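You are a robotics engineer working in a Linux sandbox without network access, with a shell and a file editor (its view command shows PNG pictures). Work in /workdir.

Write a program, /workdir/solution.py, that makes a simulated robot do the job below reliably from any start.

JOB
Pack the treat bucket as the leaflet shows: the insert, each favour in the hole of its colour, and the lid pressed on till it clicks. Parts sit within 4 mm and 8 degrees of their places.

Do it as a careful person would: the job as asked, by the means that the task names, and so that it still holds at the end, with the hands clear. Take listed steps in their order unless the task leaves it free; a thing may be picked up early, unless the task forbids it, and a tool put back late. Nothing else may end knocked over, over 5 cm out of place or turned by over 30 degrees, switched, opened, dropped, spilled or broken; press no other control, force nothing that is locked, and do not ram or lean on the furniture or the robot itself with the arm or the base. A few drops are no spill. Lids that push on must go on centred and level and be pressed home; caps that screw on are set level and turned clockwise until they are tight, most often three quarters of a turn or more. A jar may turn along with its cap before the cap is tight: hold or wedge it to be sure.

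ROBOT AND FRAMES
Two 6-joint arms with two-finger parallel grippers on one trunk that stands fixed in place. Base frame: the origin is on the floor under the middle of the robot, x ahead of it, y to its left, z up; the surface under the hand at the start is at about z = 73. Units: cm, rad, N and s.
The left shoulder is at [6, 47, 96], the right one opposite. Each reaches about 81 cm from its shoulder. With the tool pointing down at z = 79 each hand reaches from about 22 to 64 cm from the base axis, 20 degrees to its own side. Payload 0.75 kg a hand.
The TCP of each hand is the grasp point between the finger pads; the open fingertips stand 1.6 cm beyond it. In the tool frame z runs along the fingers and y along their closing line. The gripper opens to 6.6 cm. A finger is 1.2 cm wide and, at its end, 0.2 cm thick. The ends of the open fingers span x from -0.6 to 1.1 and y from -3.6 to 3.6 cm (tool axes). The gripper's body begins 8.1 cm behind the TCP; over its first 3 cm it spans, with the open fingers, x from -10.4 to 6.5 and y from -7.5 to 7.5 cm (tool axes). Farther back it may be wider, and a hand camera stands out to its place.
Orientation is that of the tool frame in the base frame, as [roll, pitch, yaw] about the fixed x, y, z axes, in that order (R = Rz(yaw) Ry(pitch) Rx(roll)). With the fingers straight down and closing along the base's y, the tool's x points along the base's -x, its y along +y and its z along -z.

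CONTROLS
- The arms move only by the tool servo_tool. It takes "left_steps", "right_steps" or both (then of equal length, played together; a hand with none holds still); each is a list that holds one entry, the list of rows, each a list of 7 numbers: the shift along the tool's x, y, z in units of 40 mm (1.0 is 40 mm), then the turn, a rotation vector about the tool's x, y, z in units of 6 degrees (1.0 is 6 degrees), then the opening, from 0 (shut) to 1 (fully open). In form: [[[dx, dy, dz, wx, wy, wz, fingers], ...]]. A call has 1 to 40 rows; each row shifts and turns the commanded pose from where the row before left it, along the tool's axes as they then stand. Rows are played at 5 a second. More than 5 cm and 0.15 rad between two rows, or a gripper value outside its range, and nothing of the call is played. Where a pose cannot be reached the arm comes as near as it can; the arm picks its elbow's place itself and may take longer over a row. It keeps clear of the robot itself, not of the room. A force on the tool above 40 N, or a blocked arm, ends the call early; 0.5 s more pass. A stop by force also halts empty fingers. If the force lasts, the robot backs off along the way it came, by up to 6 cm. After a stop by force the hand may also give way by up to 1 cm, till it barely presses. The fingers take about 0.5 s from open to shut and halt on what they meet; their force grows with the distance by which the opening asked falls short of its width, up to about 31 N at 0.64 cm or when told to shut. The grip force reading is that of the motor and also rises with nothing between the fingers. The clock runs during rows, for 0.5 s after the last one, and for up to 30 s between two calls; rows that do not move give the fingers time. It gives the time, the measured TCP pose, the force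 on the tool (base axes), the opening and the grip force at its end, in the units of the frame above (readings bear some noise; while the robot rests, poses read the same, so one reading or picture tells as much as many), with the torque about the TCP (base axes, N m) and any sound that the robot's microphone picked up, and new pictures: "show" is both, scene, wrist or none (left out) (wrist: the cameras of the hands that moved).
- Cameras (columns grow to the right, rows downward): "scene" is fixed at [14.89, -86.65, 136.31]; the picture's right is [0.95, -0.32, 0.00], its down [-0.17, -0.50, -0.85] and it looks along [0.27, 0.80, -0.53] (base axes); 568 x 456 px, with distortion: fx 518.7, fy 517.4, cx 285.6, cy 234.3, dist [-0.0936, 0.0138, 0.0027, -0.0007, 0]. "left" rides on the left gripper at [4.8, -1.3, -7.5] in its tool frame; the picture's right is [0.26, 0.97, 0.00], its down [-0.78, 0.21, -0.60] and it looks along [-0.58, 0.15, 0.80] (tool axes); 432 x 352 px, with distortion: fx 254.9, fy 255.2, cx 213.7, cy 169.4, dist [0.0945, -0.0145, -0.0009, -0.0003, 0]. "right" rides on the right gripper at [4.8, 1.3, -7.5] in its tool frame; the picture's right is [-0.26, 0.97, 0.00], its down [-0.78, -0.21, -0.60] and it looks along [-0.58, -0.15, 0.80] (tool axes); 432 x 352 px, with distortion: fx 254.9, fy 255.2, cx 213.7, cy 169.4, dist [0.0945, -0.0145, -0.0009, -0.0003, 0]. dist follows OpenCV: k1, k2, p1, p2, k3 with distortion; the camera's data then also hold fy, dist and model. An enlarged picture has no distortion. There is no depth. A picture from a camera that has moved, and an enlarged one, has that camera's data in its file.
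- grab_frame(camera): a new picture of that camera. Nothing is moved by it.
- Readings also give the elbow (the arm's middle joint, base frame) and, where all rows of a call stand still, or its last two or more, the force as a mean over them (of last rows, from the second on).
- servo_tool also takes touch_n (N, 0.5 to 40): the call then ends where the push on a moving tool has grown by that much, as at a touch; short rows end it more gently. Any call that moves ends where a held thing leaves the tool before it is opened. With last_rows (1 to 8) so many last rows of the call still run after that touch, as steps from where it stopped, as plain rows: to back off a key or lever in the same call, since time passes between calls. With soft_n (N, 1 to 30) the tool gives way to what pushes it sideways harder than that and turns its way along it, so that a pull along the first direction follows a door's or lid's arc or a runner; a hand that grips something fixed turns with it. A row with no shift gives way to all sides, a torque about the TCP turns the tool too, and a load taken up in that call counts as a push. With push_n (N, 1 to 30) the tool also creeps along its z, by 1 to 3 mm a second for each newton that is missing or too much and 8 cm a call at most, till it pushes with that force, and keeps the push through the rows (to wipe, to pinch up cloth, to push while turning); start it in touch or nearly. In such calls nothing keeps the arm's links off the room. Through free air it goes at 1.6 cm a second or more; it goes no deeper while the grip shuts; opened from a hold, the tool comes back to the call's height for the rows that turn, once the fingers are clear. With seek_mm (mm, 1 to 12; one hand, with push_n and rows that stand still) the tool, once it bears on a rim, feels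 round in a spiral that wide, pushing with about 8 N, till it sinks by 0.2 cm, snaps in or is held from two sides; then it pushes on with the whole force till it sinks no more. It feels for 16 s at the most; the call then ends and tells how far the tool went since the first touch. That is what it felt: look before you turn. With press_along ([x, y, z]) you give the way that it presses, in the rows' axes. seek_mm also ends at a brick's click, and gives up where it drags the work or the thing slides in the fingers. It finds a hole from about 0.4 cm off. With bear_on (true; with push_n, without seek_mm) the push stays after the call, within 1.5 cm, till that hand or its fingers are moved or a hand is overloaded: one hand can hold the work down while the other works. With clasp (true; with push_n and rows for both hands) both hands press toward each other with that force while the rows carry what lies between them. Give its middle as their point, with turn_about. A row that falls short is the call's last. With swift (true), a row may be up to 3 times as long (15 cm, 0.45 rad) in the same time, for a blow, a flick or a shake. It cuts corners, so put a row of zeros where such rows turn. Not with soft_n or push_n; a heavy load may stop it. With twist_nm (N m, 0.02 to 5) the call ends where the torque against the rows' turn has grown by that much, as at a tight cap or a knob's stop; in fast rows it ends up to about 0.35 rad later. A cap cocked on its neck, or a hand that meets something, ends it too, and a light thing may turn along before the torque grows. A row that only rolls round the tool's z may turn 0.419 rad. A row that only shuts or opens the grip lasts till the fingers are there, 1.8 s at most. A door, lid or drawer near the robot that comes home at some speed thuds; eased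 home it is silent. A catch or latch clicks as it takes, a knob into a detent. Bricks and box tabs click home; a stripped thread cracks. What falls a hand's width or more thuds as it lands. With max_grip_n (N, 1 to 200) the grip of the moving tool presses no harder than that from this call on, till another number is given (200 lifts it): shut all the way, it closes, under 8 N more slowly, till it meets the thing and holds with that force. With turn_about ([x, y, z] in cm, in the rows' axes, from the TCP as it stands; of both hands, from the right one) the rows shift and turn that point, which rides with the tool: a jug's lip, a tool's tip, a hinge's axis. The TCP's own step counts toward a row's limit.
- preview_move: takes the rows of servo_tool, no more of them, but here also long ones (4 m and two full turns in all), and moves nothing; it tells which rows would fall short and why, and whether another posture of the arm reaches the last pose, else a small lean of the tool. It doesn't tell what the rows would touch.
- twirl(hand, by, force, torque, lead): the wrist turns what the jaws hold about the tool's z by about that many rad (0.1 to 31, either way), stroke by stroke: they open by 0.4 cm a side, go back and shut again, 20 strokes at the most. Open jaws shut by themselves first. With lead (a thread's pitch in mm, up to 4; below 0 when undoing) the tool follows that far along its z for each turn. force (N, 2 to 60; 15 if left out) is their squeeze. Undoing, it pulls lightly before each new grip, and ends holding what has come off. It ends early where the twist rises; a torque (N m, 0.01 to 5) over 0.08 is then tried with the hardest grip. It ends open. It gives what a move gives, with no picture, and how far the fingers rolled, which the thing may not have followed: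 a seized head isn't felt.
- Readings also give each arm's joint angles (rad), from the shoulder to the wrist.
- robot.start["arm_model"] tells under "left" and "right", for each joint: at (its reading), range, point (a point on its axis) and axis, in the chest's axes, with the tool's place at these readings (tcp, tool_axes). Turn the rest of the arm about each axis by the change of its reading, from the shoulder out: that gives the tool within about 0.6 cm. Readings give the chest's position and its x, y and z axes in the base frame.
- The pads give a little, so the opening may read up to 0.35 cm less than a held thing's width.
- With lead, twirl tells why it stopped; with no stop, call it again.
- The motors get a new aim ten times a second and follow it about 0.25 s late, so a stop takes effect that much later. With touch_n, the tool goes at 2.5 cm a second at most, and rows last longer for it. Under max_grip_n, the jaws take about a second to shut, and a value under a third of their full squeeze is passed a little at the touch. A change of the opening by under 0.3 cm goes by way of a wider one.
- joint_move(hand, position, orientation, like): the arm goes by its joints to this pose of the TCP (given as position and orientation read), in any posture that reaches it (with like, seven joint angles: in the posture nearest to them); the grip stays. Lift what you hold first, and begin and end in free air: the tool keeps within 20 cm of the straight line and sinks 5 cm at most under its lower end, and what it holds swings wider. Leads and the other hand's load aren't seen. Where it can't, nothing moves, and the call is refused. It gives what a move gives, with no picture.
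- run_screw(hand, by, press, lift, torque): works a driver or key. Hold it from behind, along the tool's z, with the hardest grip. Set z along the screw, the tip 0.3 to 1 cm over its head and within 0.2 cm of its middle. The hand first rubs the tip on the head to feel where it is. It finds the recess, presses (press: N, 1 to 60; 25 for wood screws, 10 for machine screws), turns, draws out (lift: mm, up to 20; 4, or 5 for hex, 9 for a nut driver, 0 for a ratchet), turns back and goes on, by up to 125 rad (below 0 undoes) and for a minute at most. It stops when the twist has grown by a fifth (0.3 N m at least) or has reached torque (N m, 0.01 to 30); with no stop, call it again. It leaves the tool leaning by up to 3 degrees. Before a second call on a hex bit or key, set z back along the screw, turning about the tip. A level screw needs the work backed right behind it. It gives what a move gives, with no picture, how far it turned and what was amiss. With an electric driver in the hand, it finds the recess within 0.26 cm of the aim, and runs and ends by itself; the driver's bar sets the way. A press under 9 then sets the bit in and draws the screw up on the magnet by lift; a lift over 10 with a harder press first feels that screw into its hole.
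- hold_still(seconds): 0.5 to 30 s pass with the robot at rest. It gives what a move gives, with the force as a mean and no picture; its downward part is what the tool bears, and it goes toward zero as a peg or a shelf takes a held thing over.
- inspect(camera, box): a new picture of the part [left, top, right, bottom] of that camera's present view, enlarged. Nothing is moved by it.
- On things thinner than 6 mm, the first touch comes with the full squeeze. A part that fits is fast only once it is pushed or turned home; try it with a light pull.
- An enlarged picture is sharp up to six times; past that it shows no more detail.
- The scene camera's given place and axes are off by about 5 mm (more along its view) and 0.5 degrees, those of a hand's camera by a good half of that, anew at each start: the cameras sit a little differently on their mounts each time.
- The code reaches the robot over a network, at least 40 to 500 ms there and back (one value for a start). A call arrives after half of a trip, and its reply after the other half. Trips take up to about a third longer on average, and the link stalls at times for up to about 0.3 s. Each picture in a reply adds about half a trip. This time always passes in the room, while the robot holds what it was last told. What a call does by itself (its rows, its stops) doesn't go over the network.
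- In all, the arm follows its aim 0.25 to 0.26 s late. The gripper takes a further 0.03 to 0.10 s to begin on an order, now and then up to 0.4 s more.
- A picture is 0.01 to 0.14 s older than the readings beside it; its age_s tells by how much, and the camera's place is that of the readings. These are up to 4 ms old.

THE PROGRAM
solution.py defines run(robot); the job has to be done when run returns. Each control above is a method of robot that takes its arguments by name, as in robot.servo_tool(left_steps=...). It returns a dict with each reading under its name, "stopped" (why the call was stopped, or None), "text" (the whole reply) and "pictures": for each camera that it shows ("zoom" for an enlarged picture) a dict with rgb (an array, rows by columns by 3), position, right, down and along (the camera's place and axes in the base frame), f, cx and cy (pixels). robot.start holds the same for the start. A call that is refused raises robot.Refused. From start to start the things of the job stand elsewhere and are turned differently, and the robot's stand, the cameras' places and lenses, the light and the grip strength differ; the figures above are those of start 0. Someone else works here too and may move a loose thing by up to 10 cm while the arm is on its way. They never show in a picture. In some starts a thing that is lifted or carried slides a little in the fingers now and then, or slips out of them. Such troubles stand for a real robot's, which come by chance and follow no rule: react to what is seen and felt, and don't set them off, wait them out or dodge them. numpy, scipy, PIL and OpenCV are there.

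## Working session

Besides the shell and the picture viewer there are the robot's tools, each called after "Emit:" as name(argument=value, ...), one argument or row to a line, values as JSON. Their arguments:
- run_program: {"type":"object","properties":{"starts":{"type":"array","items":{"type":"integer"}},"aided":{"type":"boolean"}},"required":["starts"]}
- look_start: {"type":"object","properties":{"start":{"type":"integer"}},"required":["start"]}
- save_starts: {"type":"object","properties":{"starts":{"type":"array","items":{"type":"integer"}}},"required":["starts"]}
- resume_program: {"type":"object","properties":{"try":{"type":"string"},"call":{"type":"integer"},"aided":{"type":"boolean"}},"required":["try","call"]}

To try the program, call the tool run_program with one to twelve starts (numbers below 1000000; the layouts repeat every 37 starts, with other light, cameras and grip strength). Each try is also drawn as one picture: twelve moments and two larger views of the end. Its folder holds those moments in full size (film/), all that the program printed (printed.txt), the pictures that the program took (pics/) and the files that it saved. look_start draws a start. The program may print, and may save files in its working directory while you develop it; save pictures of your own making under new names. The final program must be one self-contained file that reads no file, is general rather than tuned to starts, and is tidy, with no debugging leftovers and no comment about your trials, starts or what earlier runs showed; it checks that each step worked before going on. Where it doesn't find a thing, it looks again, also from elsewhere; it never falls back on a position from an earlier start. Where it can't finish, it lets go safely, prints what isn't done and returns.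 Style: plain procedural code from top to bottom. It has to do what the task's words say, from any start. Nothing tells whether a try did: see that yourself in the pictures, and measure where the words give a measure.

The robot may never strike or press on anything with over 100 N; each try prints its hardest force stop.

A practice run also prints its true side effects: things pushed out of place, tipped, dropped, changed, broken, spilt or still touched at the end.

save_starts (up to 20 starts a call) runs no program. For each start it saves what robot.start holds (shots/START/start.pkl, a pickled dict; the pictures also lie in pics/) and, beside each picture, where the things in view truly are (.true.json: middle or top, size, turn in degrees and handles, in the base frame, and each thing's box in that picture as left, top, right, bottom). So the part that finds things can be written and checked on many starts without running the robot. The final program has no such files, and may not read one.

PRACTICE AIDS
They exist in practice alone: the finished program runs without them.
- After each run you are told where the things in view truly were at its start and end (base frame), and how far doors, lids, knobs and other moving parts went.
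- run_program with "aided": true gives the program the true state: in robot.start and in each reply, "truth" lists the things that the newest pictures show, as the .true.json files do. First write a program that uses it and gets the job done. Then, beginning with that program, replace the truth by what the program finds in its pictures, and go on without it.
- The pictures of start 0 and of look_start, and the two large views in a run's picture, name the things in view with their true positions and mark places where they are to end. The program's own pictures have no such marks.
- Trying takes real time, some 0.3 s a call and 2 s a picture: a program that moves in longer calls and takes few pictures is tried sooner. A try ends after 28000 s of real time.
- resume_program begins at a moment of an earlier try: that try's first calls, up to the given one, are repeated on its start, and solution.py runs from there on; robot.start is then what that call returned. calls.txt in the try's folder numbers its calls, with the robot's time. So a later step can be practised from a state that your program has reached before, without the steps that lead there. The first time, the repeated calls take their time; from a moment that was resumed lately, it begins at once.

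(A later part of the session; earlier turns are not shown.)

Emit:
run_program(
  starts=[3001,3004,3007,3010,3013,3016,3019,3022,3025,3028,3031,3034],
  aided=false,
)

```text
start 3001: the program ran to its end; ended at 765 s after 590 calls; force stops 0; side effects: none; picture: runs/026_start3001/film.png
truly, at the start (base frame, cm): treat bucket middle [45.7, -19.5, 81.1], turned 106.0 degrees; card insert middle [35.7, 1.7, 79.9], turned -90.0 degrees; bubble tube middle [52.8, -1.6, 79.8], turned -88.0 degrees; sweet tube middle [45.6, 18.8, 79.3], turned 133.0 degrees; crayon box middle [46.2, 4.7, 79.1], turned -60.0 degrees; jelly bean box middle [52.6, 4.2, 79.5], turned -88.0 degrees; glow stick middle [52.1, 15.8, 80.0], turned -88.0 degrees; bucket lid middle [46.5, -45.3, 75.8], turned -57.0 degrees; bucket kit board middle [51.0, -17.0, 73.4], turned -88.0 degrees; winding peg middle [46.5, 57.2, 76.1], turned -90.0 degrees; winding peg middle [46.5, 52.8, 76.1], turned -90.0 degrees; winding peg middle [51.0, 57.2, 76.1], turned -90.0 degrees; crank handle middle [55.5, 57.2, 77.3], turned -90.0 degrees; leaflet middle [69.3, -16.2, 87.2], turned -88.0 degrees; favour holder middle [52.4, 10.3, 74.5], turned -88.0 degrees
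truly, at the end (base frame, cm): treat bucket middle [45.8, -19.0, 81.1], turned 106.0 degrees; card insert middle [45.9, -19.0, 80.8], turned 90.0 degrees; bubble tube middle [49.6, -16.2, 80.7], turned -94.0 degrees; sweet tube middle [44.4, -14.5, 80.4], turned -29.0 degrees; jelly bean box middle [44.5, -23.3, 80.4], turned 163.0 degrees; glow stick middle [49.6, -21.7, 80.9], turned -32.0 degrees; bucket lid middle [45.8, -19.0, 89.4], turned -27.0 degrees; winding peg middle [46.5, 52.8, 76.1], turned -90.0 degrees; winding peg middle [46.5, 57.2, 76.1], turned -90.0 degrees; winding peg middle [51.0, 52.8, 76.1], turned -90.0 degrees; winding peg middle [51.0, 57.2, 76.1], turned -90.0 degrees; spool spindle middle [55.5, 52.8, 79.0], turned -90.0 degrees; crank handle middle [55.5, 57.2, 77.3], turned -90.0 degrees; ball of twine middle [32.2, -72.4, 76.6], turned -69.0 degrees; cauldron shade middle [47.5, -67.5, 74.6], turned -90.0 degrees

start 3004: the program ran to its end; ended at 948 s after 619 calls; force stops 0; side effects: none; picture: runs/026_start3004/film.png
truly, at the start (base frame, cm): treat bucket middle [38.8, -17.9, 81.1], turned 179.0 degrees; card insert middle [33.2, 9.9, 79.9], turned 60.0 degrees; bubble tube middle [49.5, 0.8, 79.8], turned -90.0 degrees; sweet tube middle [49.2, -4.0, 79.3], turned -46.0 degrees; crayon box middle [58.2, 23.4, 79.1], turned -75.0 degrees; jelly bean box middle [49.5, 6.6, 79.5], turned -90.0 degrees; glow stick middle [49.5, 18.2, 80.0], turned -90.0 degrees; bucket lid middle [38.5, -38.0, 75.8], turned -90.0 degrees; bucket kit board middle [47.0, -14.5, 73.4], turned -90.0 degrees; leaflet middle [65.4, -14.5, 87.2], turned -90.0 degrees; favour holder middle [49.5, 12.6, 74.5],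 turned -90.0 degrees
truly, at the end (base frame, cm): treat bucket middle [39.1, -17.8, 81.1], turned -180.0 degrees; card insert middle [39.2, -17.7, 80.8], turned 46.0 degrees; bubble tube middle [43.7, -18.2, 80.7], turned 23.0 degrees; sweet tube middle [41.2, -13.6, 80.4], turned -26.0 degrees; crayon box middle [35.8, -14.4, 80.2], turned 46.0 degrees; jelly bean box middle [35.2, -19.9, 80.4], turned -152.0 degrees; glow stick middle [40.0, -22.2, 80.9], turned -79.0 degrees; bucket lid middle [39.1, -17.8, 89.4], turned -60.0 degrees; winding peg middle [46.5, 57.8, 76.1], turned -90.0 degrees; ball of twine middle [34.2, -67.6, 76.6], turned -110.0 degrees; winding peg middle [46.5, 62.2, 76.1], turned -90.0 degrees; spool spindle middle [55.5, 57.8, 79.0], turned -90.0 degrees; crank handle middle [55.5, 62.2, 77.3], turned -90.0 degrees

start 3007: the program ran to its end; ended at 952 s after 604 calls; force stops 0; side effects: none; picture: runs/026_start3007/film.png
truly, at the start (base frame, cm): treat bucket middle [40.5, -25.0, 81.1], turned 175.0 degrees; card insert middle [33.1, 2.9, 79.9], turned -145.0 degrees; bubble tube middle [49.6, -3.0, 79.8], turned -88.0 degrees; sweet tube middle [41.6, 19.9, 79.3], turned 60.0 degrees; crayon box middle [56.3, 11.5, 79.1], turned 138.0 degrees; jelly bean box middle [49.4, 2.8, 79.5], turned -88.0 degrees; glow stick middle [49.0, 14.4, 80.0], turned -88.0 degrees; bucket lid middle [37.1, -49.4, 75.8], turned -102.0 degrees; favour holder middle [49.2, 8.9, 74.5], turned -88.0 degrees; bucket kit board middle [47.6, -18.3, 73.4], turned -88.0 degrees
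truly, at the end (base frame, cm): treat bucket middle [40.5, -24.9, 81.1], turned 175.0 degrees; card insert middle [40.5, -24.8, 80.8], turned -179.0 degrees; bubble tube middle [37.7, -21.1, 80.7], turned -7.0 degrees; sweet tube middle [36.1, -26.4, 80.4], turned -13.0 degrees; crayon box middle [40.6, -29.5, 80.2], turned -179.0 degrees; jelly bean box middle [44.8, -26.2, 80.4], turned -107.0 degrees; glow stick middle [43.2, -21.1, 80.9], turned 57.0 degrees; bucket lid middle [40.5, -24.9, 89.4], turned -71.0 degrees; winding peg middle [46.5, 52.8, 76.1], turned -90.0 degrees; winding peg middle [46.5, 57.2, 76.1], turned -90.0 degrees; winding peg middle [51.0, 52.8, 76.1], turned -90.0 degrees; winding peg middle [51.0, 57.2, 76.1], turned -90.0 degrees; ball of twine middle [33.5, -70.3, 76.6], turned -123.0 degrees; spool spindle middle [55.5, 52.8, 79.0], turned -90.0 degrees; crank handle middle [55.5, 57.2, 77.3], turned -90.0 degrees; cauldron shade middle [47.5, -67.5, 74.6], turned -90.0 degrees

start 3010: the program ran to its end; ended at 925 s after 627 calls; force stops 0; side effects: none; picture: runs/026_start3010/film.png
truly, at the start (base frame, cm): treat bucket middle [47.6, -16.6, 81.1], turned -172.0 degrees; card insert middle [38.4, 4.2, 79.9], turned 176.0 degrees; bubble tube middle [54.8, 0.3, 79.8], turned -95.0 degrees; sweet tube middle [65.0, 16.6, 79.3], turned -177.0 degrees; crayon box middle [40.3, 17.9, 79.1], turned -152.0 degrees; jelly bean box middle [55.3, 6.1, 79.5], turned -95.0 degrees; glow stick middle [56.3, 17.6, 80.0], turned -95.0 degrees; bucket lid middle [43.6, -43.3, 75.8], turned -96.0 degrees; bucket kit board middle [51.0, -14.7, 73.4], turned -95.0 degrees; leaflet middle [69.3, -16.3, 87.2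], turned -95.0 degrees; favour holder middle [55.8, 12.1, 74.5], turned -95.0 degrees
truly, at the end (base frame, cm): treat bucket middle [47.8, -16.4, 81.1], turned -171.0 degrees; card insert middle [47.8, -16.4, 80.8], turned 150.0 degrees; bubble tube middle [47.3, -11.8, 80.7], turned 0.0 degrees; sweet tube middle [43.2, -15.5, 80.4], turned 96.0 degrees; crayon box middle [45.4, -20.4, 80.2], turned 150.0 degrees; jelly bean box middle [50.9, -19.6, 80.4], turned -48.0 degrees; glow stick middle [51.9, -14.4, 80.9], turned -160.0 degrees; bucket lid middle [47.8, -16.4, 89.4], turned -67.0 degrees; winding peg middle [46.5, 52.8, 76.1], turned -90.0 degrees; winding peg middle [46.5, 57.2, 76.1], turned -90.0 degrees; winding peg middle [51.0, 52.8, 76.1], turned -90.0 degrees; winding peg middle [51.0, 57.2, 76.1], turned -90.0 degrees; spool spindle middle [55.5, 52.8, 79.0], turned -90.0 degrees; crank handle middle [55.5, 57.2, 77.3], turned -90.0 degrees

start 3013: the program ran to its end; ended at 1032 s after 658 calls; force stops 0; side effects: none; picture: runs/026_start3013/film.png
truly, at the start (base frame, cm): treat bucket middle [37.3, -17.6, 81.1], turned -83.0 degrees; card insert middle [36.5, 4.3, 79.9], turned 4.0 degrees; bubble tube middle [49.5, 0.8, 79.8], turned -90.0 degrees; sweet tube middle [36.6, 22.7, 79.3], turned -127.0 degrees; crayon box middle [57.5, 24.5, 79.1], turned 145.0 degrees; jelly bean box middle [49.5, 6.6, 79.5], turned -90.0 degrees; glow stick middle [49.5, 18.2, 80.0], turned -90.0 degrees; bucket lid middle [36.6, -40.0, 75.8], turned 170.0 degrees; bucket kit board middle [47.0, -14.5, 73.4], turned -90.0 degrees; leaflet middle [65.4, -14.5, 87.2], turned -90.0 degrees; favour holder middle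 [49.5, 12.7, 74.5], turned -90.0 degrees
truly, at the end (base frame, cm): treat bucket middle [37.6, -17.3, 81.1], turned -83.0 degrees; card insert middle [37.6, -17.2, 80.8], turned -16.0 degrees; bubble tube middle [39.2, -21.6, 80.7], turned -54.0 degrees; sweet tube middle [42.2, -17.0, 80.4], turned -21.0 degrees; crayon box middle [38.9, -12.7, 80.2], turned -16.0 degrees; jelly bean box middle [33.8, -14.7, 80.4], turned 147.0 degrees; glow stick middle [34.0, -20.0, 80.9], turned -140.0 degrees; bucket lid middle [37.6, -17.3, 89.4], turned -161.0 degrees; winding peg middle [46.5, 57.8, 76.1], turned -90.0 degrees; ball of twine middle [31.8, -66.7, 76.6], turned -80.0 degrees; winding peg middle [46.5, 62.2, 76.1], turned -90.0 degrees; winding peg middle [51.0, 57.8, 76.1], turned -90.0 degrees; winding peg middle [51.0, 62.2, 76.1], turned -90.0 degrees; cauldron shade middle [47.5, -62.5, 74.6], turned -90.0 degrees; spool spindle middle [55.5, 57.8, 79.0], turned -90.0 degrees; crank handle middle [55.5, 62.2, 77.3], turned -90.0 degrees

start 3016: the program ran to its end; ended at 953 s after 658 calls; force stops 0; side effects: none; picture: runs/026_start3016/film.png
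truly, at the start (base frame, cm): treat bucket middle [48.3, -11.9, 81.1], turned -91.0 degrees; card insert middle [42.8, 13.3, 79.9], turned -123.0 degrees; bubble tube middle [59.1, 3.2, 79.8], turned -91.0 degrees; sweet tube middle [65.2, 19.1, 79.3], turned 173.0 degrees; crayon box middle [48.5, 28.5, 79.1], turned 70.0 degrees; jelly bean box middle [59.2, 9.0, 79.5], turned -91.0 degrees; glow stick middle [59.5, 20.6, 80.0], turned -91.0 degrees; bucket lid middle [47.3, -44.8, 75.8], turned -179.0 degrees; winding peg middle [51.5, 62.2, 76.1], turned -90.0 degrees; winding peg middle [51.5, 57.8, 76.1], turned -90.0 degrees; winding peg middle [56.0, 62.2, 76.1], turned -90.0 degrees; winding peg middle [56.0, 57.8, 76.1], turned -90.0 degrees; crank handle middle [60.5, 62.2, 77.3], turned -90.0 degrees; bucket kit board middle [56.3, -12.1, 73.4], turned -91.0 degrees
truly, at the end (base frame, cm): treat bucket middle [48.3, -11.9, 81.1], turned -91.0 degrees; card insert middle [48.4, -11.9, 80.8], turned 92.0 degrees; bubble tube middle [52.1, -9.0, 80.7], turned 50.0 degrees; sweet tube middle [46.8, -7.6, 80.4], turned -17.0 degrees; crayon box middle [43.7, -12.1, 80.2], turned -88.0 degrees; jelly bean box middle [47.2, -16.4, 80.4], turned -106.0 degrees; glow stick middle [52.3, -14.4, 80.9], turned -21.0 degrees; bucket lid middle [48.3, -11.9, 89.4], turned -42.0 degrees; winding peg middle [51.5, 57.8, 76.1], turned -90.0 degrees; ball of twine middle [43.4, -66.9, 76.6], turned -94.0 degrees; winding peg middle [51.5, 62.2, 76.1], turned -90.0 degrees; winding peg middle [56.0, 57.8, 76.1], turned -90.0 degrees; cauldron shade middle [52.5, -62.5, 74.6], turned -90.0 degrees; winding peg middle [56.0, 62.2, 76.1], turned -90.0 degrees

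start 3019: the program ran to its end; ended at 849 s after 618 calls; force stops 0; side effects: none; picture: runs/026_start3019/film.png
truly, at the start (base frame, cm): treat bucket middle [41.0, -12.2, 81.1], turned -89.0 degrees; card insert middle [34.6, 7.4, 79.9], turned 160.0 degrees; bubble tube middle [51.3, 3.2, 79.8], turned -89.0 degrees; sweet tube middle [46.0, 24.0, 79.3], turned 91.0 degrees; crayon box middle [45.9, 29.3, 79.1], turned 76.0 degrees; jelly bean box middle [51.2, 9.0, 79.5], turned -89.0 degrees; glow stick middle [51.1, 20.6, 80.0], turned -89.0 degrees; bucket lid middle [38.0, -43.4, 75.8], turned 89.0 degrees; bucket kit board middle [49.0, -12.1, 73.4], turned -89.0 degrees
truly, at the end (base frame, cm): treat bucket middle [41.1, -12.1, 81.1], turned -89.0 degrees; card insert middle [41.2, -12.0, 80.8], turned 136.0 degrees; bubble tube middle [41.9, -7.4, 80.7], turned 112.0 degrees; sweet tube middle [37.1, -9.9, 80.4], turned -26.0 degrees; crayon box middle [38.0, -15.3, 80.2], turned 136.0 degrees; jelly bean box middle [43.4, -16.1, 80.4], turned 118.0 degrees; glow stick middle [45.8, -11.2, 80.9], turned 10.0 degrees; bucket lid middle [41.1, -12.1, 89.4], turned 120.0 degrees; winding peg middle [46.5, 57.8, 76.1], turned -90.0 degrees; winding peg middle [46.5, 62.2, 76.1], turned -90.0 degrees; cauldron shade middle [47.5, -62.5, 74.6], turned -90.0 degrees

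start 3022: the program ran to its end; ended at 872 s after 675 calls; force stops 0; side effects: none; picture: runs/026_start3022/film.png
truly, at the start (base frame, cm): treat bucket middle [46.0, -24.1, 81.1], turned -126.0 degrees; card insert middle [39.5, 2.0, 79.9], turned -65.0 degrees; bubble tube middle [54.5, -4.2, 79.8], turned -90.0 degrees; sweet tube middle [37.2, 15.0, 79.3], turned -165.0 degrees; crayon box middle [42.5, 19.9, 79.1], turned -55.0 degrees; jelly bean box middle [54.5, 1.6, 79.5], turned -90.0 degrees; glow stick middle [54.5, 13.2, 80.0], turned -90.0 degrees; bucket lid middle [41.1, -49.1, 75.8], turned 80.0 degrees; favour holder middle [54.5, 7.6, 74.5], turned -90.0 degrees; bucket kit board middle [52.0, -19.5, 73.4], turned -90.0 degrees; leaflet middle [70.4, -19.5, 87.2], turned -90.0 degrees
truly, at the end (base frame, cm): treat bucket middle [45.8, -23.9, 81.1], turned -126.0 degrees; card insert middle [45.8, -23.8, 80.8], turned 106.0 degrees; bubble tube middle [48.6, -20.3, 80.7], turned -83.0 degrees; sweet tube middle [43.3, -19.9, 80.4], turned 63.0 degrees; crayon box middle [41.5, -25.1, 80.2], turned -74.0 degrees; jelly bean box middle [45.7, -28.4, 80.4], turned -92.0 degrees; glow stick middle [50.2, -25.5, 80.9], turned 160.0 degrees; bucket lid middle [45.8, -23.9, 89.4], turned 110.0 degrees; ball of twine middle [37.2, -72.4, 76.6], turned -92.0 degrees; spool spindle middle [60.5, 52.8, 79.0], turned -90.0 degrees

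start 3025: the program ran to its end; ended at 844 s after 579 calls; force stops 0; side effects: none; picture: runs/026_start3025/film.png
truly, at the start (base frame, cm): treat bucket middle [34.2, -13.3, 81.1], turned -82.0 degrees; card insert middle [34.9, 22.7, 79.9], turned -116.0 degrees; bubble tube middle [51.3, 1.8, 79.8], turned -89.0 degrees; sweet tube middle [30.6, 1.6, 79.3], turned -139.0 degrees; crayon box middle [37.3, 4.3, 79.1], turned 165.0 degrees; jelly bean box middle [51.1, 7.6, 79.5], turned -89.0 degrees; glow stick middle [50.9, 19.2, 80.0], turned -89.0 degrees; bucket lid middle [44.0, -43.3, 75.8], turned 89.0 degrees; favour holder middle [51.0, 13.6, 74.5], turned -89.0 degrees; bucket kit board middle [49.2, -13.6, 73.4], turned -89.0 degrees; leaflet middle [67.5, -13.1, 87.2], turned -89.0 degrees; winding peg middle [46.5, 57.8, 76.1], turned -90.0 degrees
truly, at the end (base frame, cm): treat bucket middle [34.5, -13.3, 81.1], turned -81.0 degrees; card insert middle [34.6, -13.3, 80.8], turned -44.0 degrees; bubble tube middle [34.1, -17.9, 80.7], turned -67.0 degrees; sweet tube middle [38.8, -15.2, 80.4], turned -45.0 degrees; crayon box middle [37.8, -10.0, 80.2], turned 136.0 degrees; jelly bean box middle [32.5, -9.3, 80.4], turned 118.0 degrees; glow stick middle [30.1, -14.2, 80.9], turned -168.0 degrees; bucket lid middle [34.5, -13.3, 89.4], turned 90.0 degrees; ball of twine middle [29.1, -66.0, 76.6], turned -116.0 degrees; winding peg middle [46.5, 57.8, 76.1], turned -90.0 degrees; winding peg middle [46.5, 62.2, 76.1], turned -90.0 degrees; winding peg middle [51.0, 57.8, 76.1], turned -90.0 degrees; cauldron shade middle [47.5, -62.5, 74.6], turned -90.0 degrees; winding peg middle [51.0, 62.2, 76.1], turned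 -90.0 degrees; spool spindle middle [55.5, 57.8, 79.0], turned -90.0 degrees; crank handle middle [55.5, 62.2, 77.3], turned -90.0 degrees

start 3028: the program ran to its end; ended at 975 s after 612 calls; force stops 0; side effects: none; picture: runs/026_start3028/film.png
truly, at the start (base frame, cm): treat bucket middle [41.6, -13.5, 81.1], turned -11.0 degrees; card insert middle [38.1, 16.1, 79.9], turned 126.0 degrees; bubble tube middle [54.3, 1.3, 79.8], turned -90.0 degrees; sweet tube middle [36.3, 1.0, 79.3], turned -85.0 degrees; crayon box middle [59.3, 28.9, 79.1], turned -117.0 degrees; jelly bean box middle [54.3, 7.1, 79.5], turned -90.0 degrees; glow stick middle [54.3, 18.7, 80.0], turned -90.0 degrees; bucket lid middle [42.7, -45.9, 75.8], turned -16.0 degrees; bucket kit board middle [51.8, -14.0, 73.4], turned -90.0 degrees; leaflet middle [70.2, -14.0, 87.2], turned -90.0 degrees; favour holder middle [54.3, 13.1, 74.5], turned -90.0 degrees
truly, at the end (base frame, cm): treat bucket middle [42.1, -13.3, 81.1], turned -9.0 degrees; card insert middle [42.1, -13.2, 80.8], turned -164.0 degrees; bubble tube middle [38.4, -10.4, 80.7], turned 149.0 degrees; sweet tube middle [38.3, -15.8, 80.4], turned -113.0 degrees; crayon box middle [43.2, -17.6, 80.2], turned -164.0 degrees; jelly bean box middle [46.8, -13.4, 80.4], turned -2.0 degrees; glow stick middle [43.7, -8.8, 80.9], turned 73.0 degrees; bucket lid middle [42.1, -13.3, 89.4], turned 30.0 degrees; ball of twine middle [39.0, -65.8, 76.6], turned -82.0 degrees; winding peg middle [51.5, 57.8, 76.1], turned -90.0 degrees; winding peg middle [51.5, 62.2, 76.1], turned -90.0 degrees; winding peg middle [56.0, 57.8, 76.1], turned -90.0 degrees; cauldron shade middle [52.5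, -62.5, 74.6], turned -90.0 degrees

start 3031: the program ran to its end; ended at 911 s after 549 calls; force stops 0; side effects: none; picture: runs/026_start3031/film.png
truly, at the start (base frame, cm): treat bucket middle [38.6, -6.7, 81.1], turned -80.0 degrees; card insert middle [34.6, 19.7, 79.9], turned 37.0 degrees; bubble tube middle [50.6, 11.3, 79.8], turned -90.0 degrees; sweet tube middle [45.6, 34.4, 79.3], turned -115.0 degrees; crayon box middle [56.4, 26.2, 79.1], turned 71.0 degrees; jelly bean box middle [50.6, 17.1, 79.5], turned -90.0 degrees; glow stick middle [50.6, 28.7, 80.0], turned -90.0 degrees; bucket lid middle [33.8, -28.3, 75.8], turned 178.0 degrees; favour holder middle [50.6, 23.1, 74.5], turned -90.0 degrees; bucket kit board middle [48.1, -4.0, 73.4], turned -90.0 degrees; leaflet middle [66.5, -4.0, 87.2], turned -90.0 degrees
truly, at the end (base frame, cm): treat bucket middle [38.7, -6.6, 81.1], turned -79.0 degrees; card insert middle [38.7, -6.6, 80.8], turned 150.0 degrees; bubble tube middle [38.2, -2.1, 80.7], turned -128.0 degrees; sweet tube middle [34.2, -5.6, 80.4], turned 158.0 degrees; crayon box middle [36.5, -10.7, 80.2], turned 150.0 degrees; jelly bean box middle [41.9, -10.1, 80.4], turned -138.0 degrees; glow stick middle [43.0, -4.7, 80.9], turned -8.0 degrees; bucket lid middle [38.7, -6.6, 89.4], turned -166.0 degrees; cauldron shade middle [47.5, -52.5, 74.6], turned -90.0 degrees; ghost shade middle [55.0, -52.7, 75.2], turned -60.0 degrees; winding peg middle [46.5, 67.8, 76.1], turned -90.0 degrees; favour holder middle [50.6, 23.2, 74.5], turned -90.0 degrees

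start 3034: the program ran to its end; ended at 997 s after 672 calls; force stops 0; side effects: none; picture: runs/026_start3034/film.png
truly, at the start (base frame, cm): treat bucket middle [38.1, -13.7, 81.1], turned -103.0 degrees; card insert middle [38.7, 13.1, 79.9], turned 176.0 degrees; bubble tube middle [51.7, 2.7, 79.8], turned -91.0 degrees; sweet tube middle [43.9, 27.4, 79.3], turned -140.0 degrees; crayon box middle [59.3, 13.8, 79.1], turned -108.0 degrees; jelly bean box middle [51.8, 8.5, 79.5], turned -91.0 degrees; glow stick middle [52.0, 20.1, 80.0], turned -91.0 degrees; bucket lid middle [43.1, -36.6, 75.8], turned 103.0 degrees; favour holder middle [51.9, 14.6, 74.5], turned -91.0 degrees; bucket kit board middle [49.0, -12.5, 73.4], turned -91.0 degrees; winding peg middle [46.5, 57.8, 76.1], turned -90.0 degrees; winding peg middle [51.0, 57.8, 76.1], turned -90.0 degrees; leaflet middle [67.3, -12.8, 87.2], turned -91.0 degrees
truly, at the end (base frame, cm): treat bucket middle [38.0, -13.7, 81.1], turned -103.0 degrees; card insert middle [38.0, -13.7, 80.8], turned 105.0 degrees; bubble tube middle [40.9, -10.1, 80.7], turned -95.0 degrees; sweet tube middle [35.5, -9.9, 80.4], turned 73.0 degrees; crayon box middle [33.6, -15.0, 80.2], turned 105.0 degrees; jelly bean box middle [37.9, -18.3, 80.4], turned -93.0 degrees; glow stick middle [42.4, -15.4, 80.9], turned -15.0 degrees; bucket lid middle [38.0, -13.7, 89.4], turned 133.0 degrees; ball of twine middle [30.7, -62.6, 76.6], turned -96.0 degrees; winding peg middle [46.5, 57.8, 76.1], turned -90.0 degrees; winding peg middle [51.0, 57.8, 76.1], turned -90.0 degrees; winding peg middle [51.0, 62.2, 76.1], turned -90.0 degrees; spool spindle middle [55.5, 57.8, 79.0],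 turned -90.0 degrees; crank handle middle [55.5, 62.2, 77.3], turned -90.0 degrees
```

```bash
cd /workdir; cat runs/026_*/printed.txt | wc -c; python - <<'E'
import re
s=open('dev/meas.py').read()
new='''D={3001:[45.8,-19.0,45.9,-19.0,90,49.6,-16.2,44.4,-14.5,np.nan,np.nan,np.nan,44.5,-23.3,163,49.6,-21.7,45.8,-19.0],
3004:[39.1,-17.8,39.2,-17.7,46,43.7,-18.2,41.2,-13.6,35.8,-14.4,46,35.2,-19.9,-152,40.0,-22.2,39.1,-17.8],
3007:[40.5,-24.9,40.5,-24.8,-179,37.7,-21.1,36.1,-26.4,40.6,-29.5,-179,44.8,-26.2,-107,43.2,-21.1,40.5,-24.9],
3010:[47.8,-16.4,47.8,-16.4,150,47.3,-11.8,43.2,-15.5,45.4,-20.4,150,50.9,-19.6,-48,51.9,-14.4,47.8,-16.4],
3013:[37.6,-17.3,37.6,-17.2,-16,39.2,-21.6,42.2,-17.0,38.9,-12.7,-16,33.8,-14.7,147,34.0,-20.0,37.6,-17.3],
3016:[48.3,-11.9,48.4,-11.9,92,52.1,-9.0,46.8,-7.6,43.7,-12.1,-88,47.2,-16.4,-106,52.3,-14.4,48.3,-11.9],
3019:[41.1,-12.1,41.2,-12.0,136,41.9,-7.4,37.1,-9.9,38.0,-15.3,136,43.4,-16.1,118,45.8,-11.2,41.1,-12.1],
3022:[45.8,-23.9,45.8,-23.8,106,48.6,-20.3,43.3,-19.9,41.5,-25.1,-74,45.7,-28.4,-92,50.2,-25.5,45.8,-23.9],
3025:[34.5,-13.3,34.6,-13.3,-44,34.1,-17.9,38.8,-15.2,37.8,-10.0,136,32.5,-9.3,118,30.1,-14.2,34.5,-13.3],
3028:[42.1,-13.3,42.1,-13.2,-164,38.4,-10.4,38.3,-15.8,43.2,-17.6,-164,46.8,-13.4,-2,43.7,-8.8,42.1,-13.3],
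3031:[38.7,-6.6,38.7,-6.6,150,38.2,-2.1,34.2,-5.6,36.5,-10.7,150,41.9,-10.1,-138,43.0,-4.7,38.7,-6.6],
3034:[38.0,-13.7,38.0,-13.7,105,40.9,-10.1,35.5,-9.9,33.6,-15.0,105,37.9,-18.3,-93,42.4,-15.4,38.0,-13.7]}
'''
exec(re.sub(r'D=\{.*?\]\}\n',lambda m:new,s,flags=re.S))
E
python - <<'E'
import glob,cv2,numpy as np
f=sorted(glob.glob('/workdir/runs/026_start3001/pics/*.png')+glob.glob('/workdir/runs/026_start3001/pics/*.jpg')); print(len(f),f[-1])
ims=[cv2.resize(cv2.imread(p),(300,244)) for p in f[-20:]]
for im,p in zip(ims,f[-20:]): cv2.putText(im,p.split('/')[-1][:12],(3,14),0,0.45,(0,255,255),1)
cv2.imwrite('/workdir/out/end3001.png',np.vstack([np.hstack(ims[i:i+5]) for i in range(0,20,5)]))
E
cmp solution.py runs/026_start3034/solution.py && echo identical
```

```text
0
3001 mm [1.  nan 0.9 0.3 1.  1.4 0. ] deg nan 1
3004 mm [1.4 1.3 0.8 0.4 1.6 0.5 0. ] deg 0 0
3007 mm [1.  0.9 1.2 0.9 0.3 1.1 0. ] deg 0 0
3010 mm [0.  1.  2.3 1.7 0.2 1.1 0. ] deg 0 0
3013 mm [1.  0.7 0.8 0.5 0.7 0.4 0. ] deg 0 1
3016 mm [1.  1.  1.  1.1 0.9 0.4 0. ] deg 0 0
3019 mm [1.4 0.2 0.5 0.6 0.7 0.9 0. ] deg 0 0
3022 mm [1.  1.3 0.6 1.4 1.4 1.1 0. ] deg 0 0
3025 mm [1.  0.2 1.  1.1 1.5 1.3 0. ] deg 0 0
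3028 mm [1.  1.7 1.  0.7 0.8 0.3 0. ] deg 0 0
3031 mm [0.  1.5 1.4 0.9 0.9 0.4 0. ] deg 0 0
3034 mm [0.  1.2 1.4 1.1 0.2 0.7 0. ] deg 0 0
157 /workdir/runs/026_start3001/pics/619_zoom.png
identical
```

View /workdir/out/end3001.png

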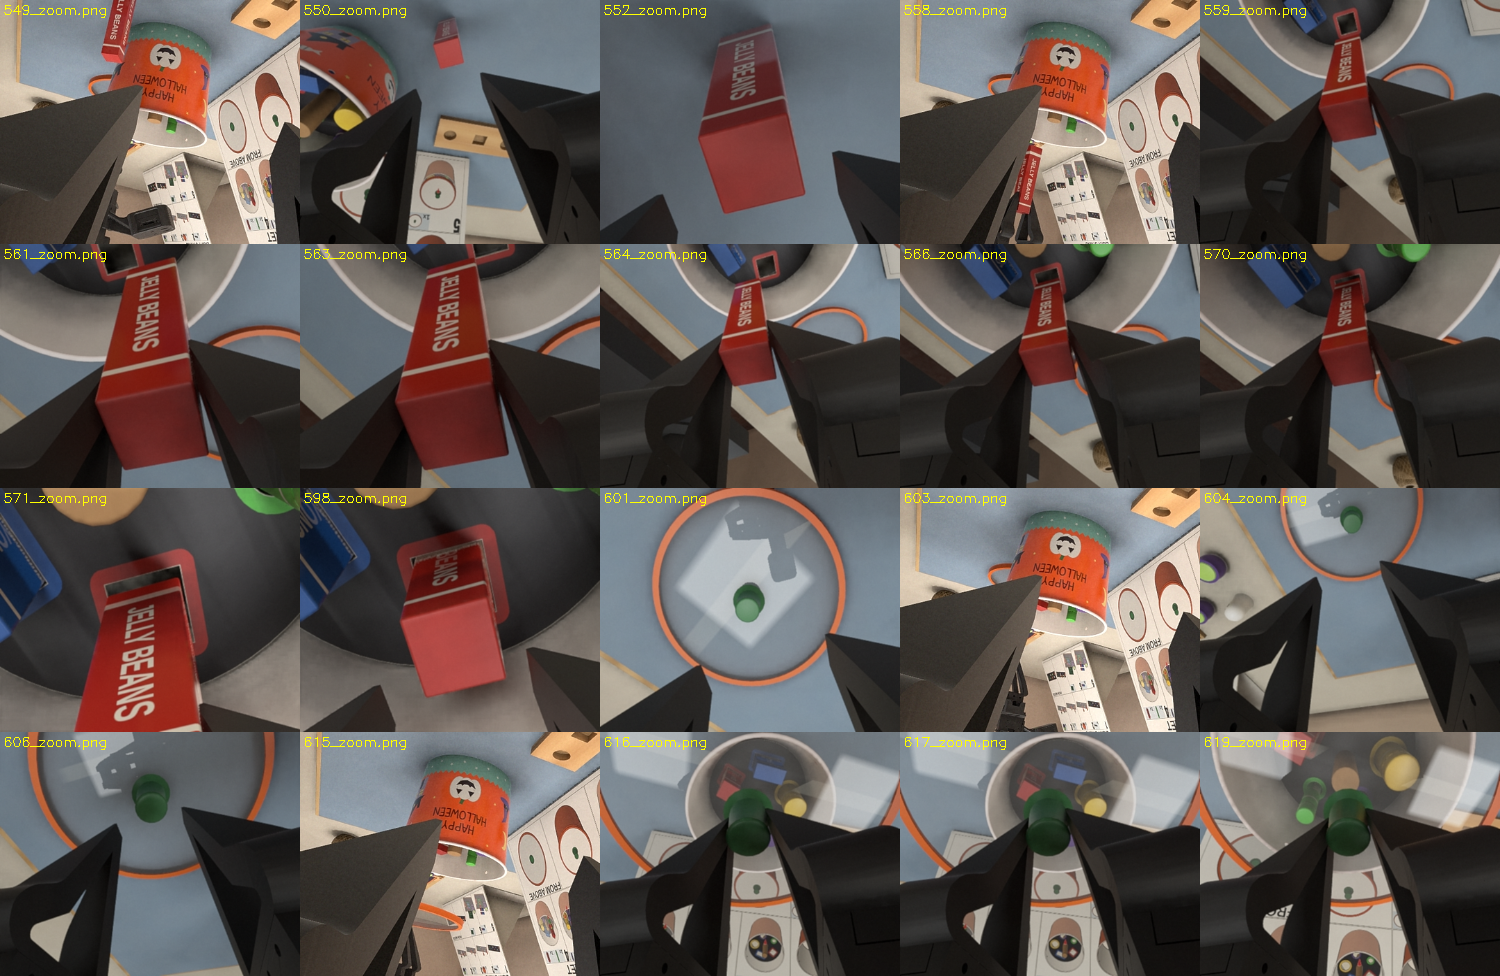

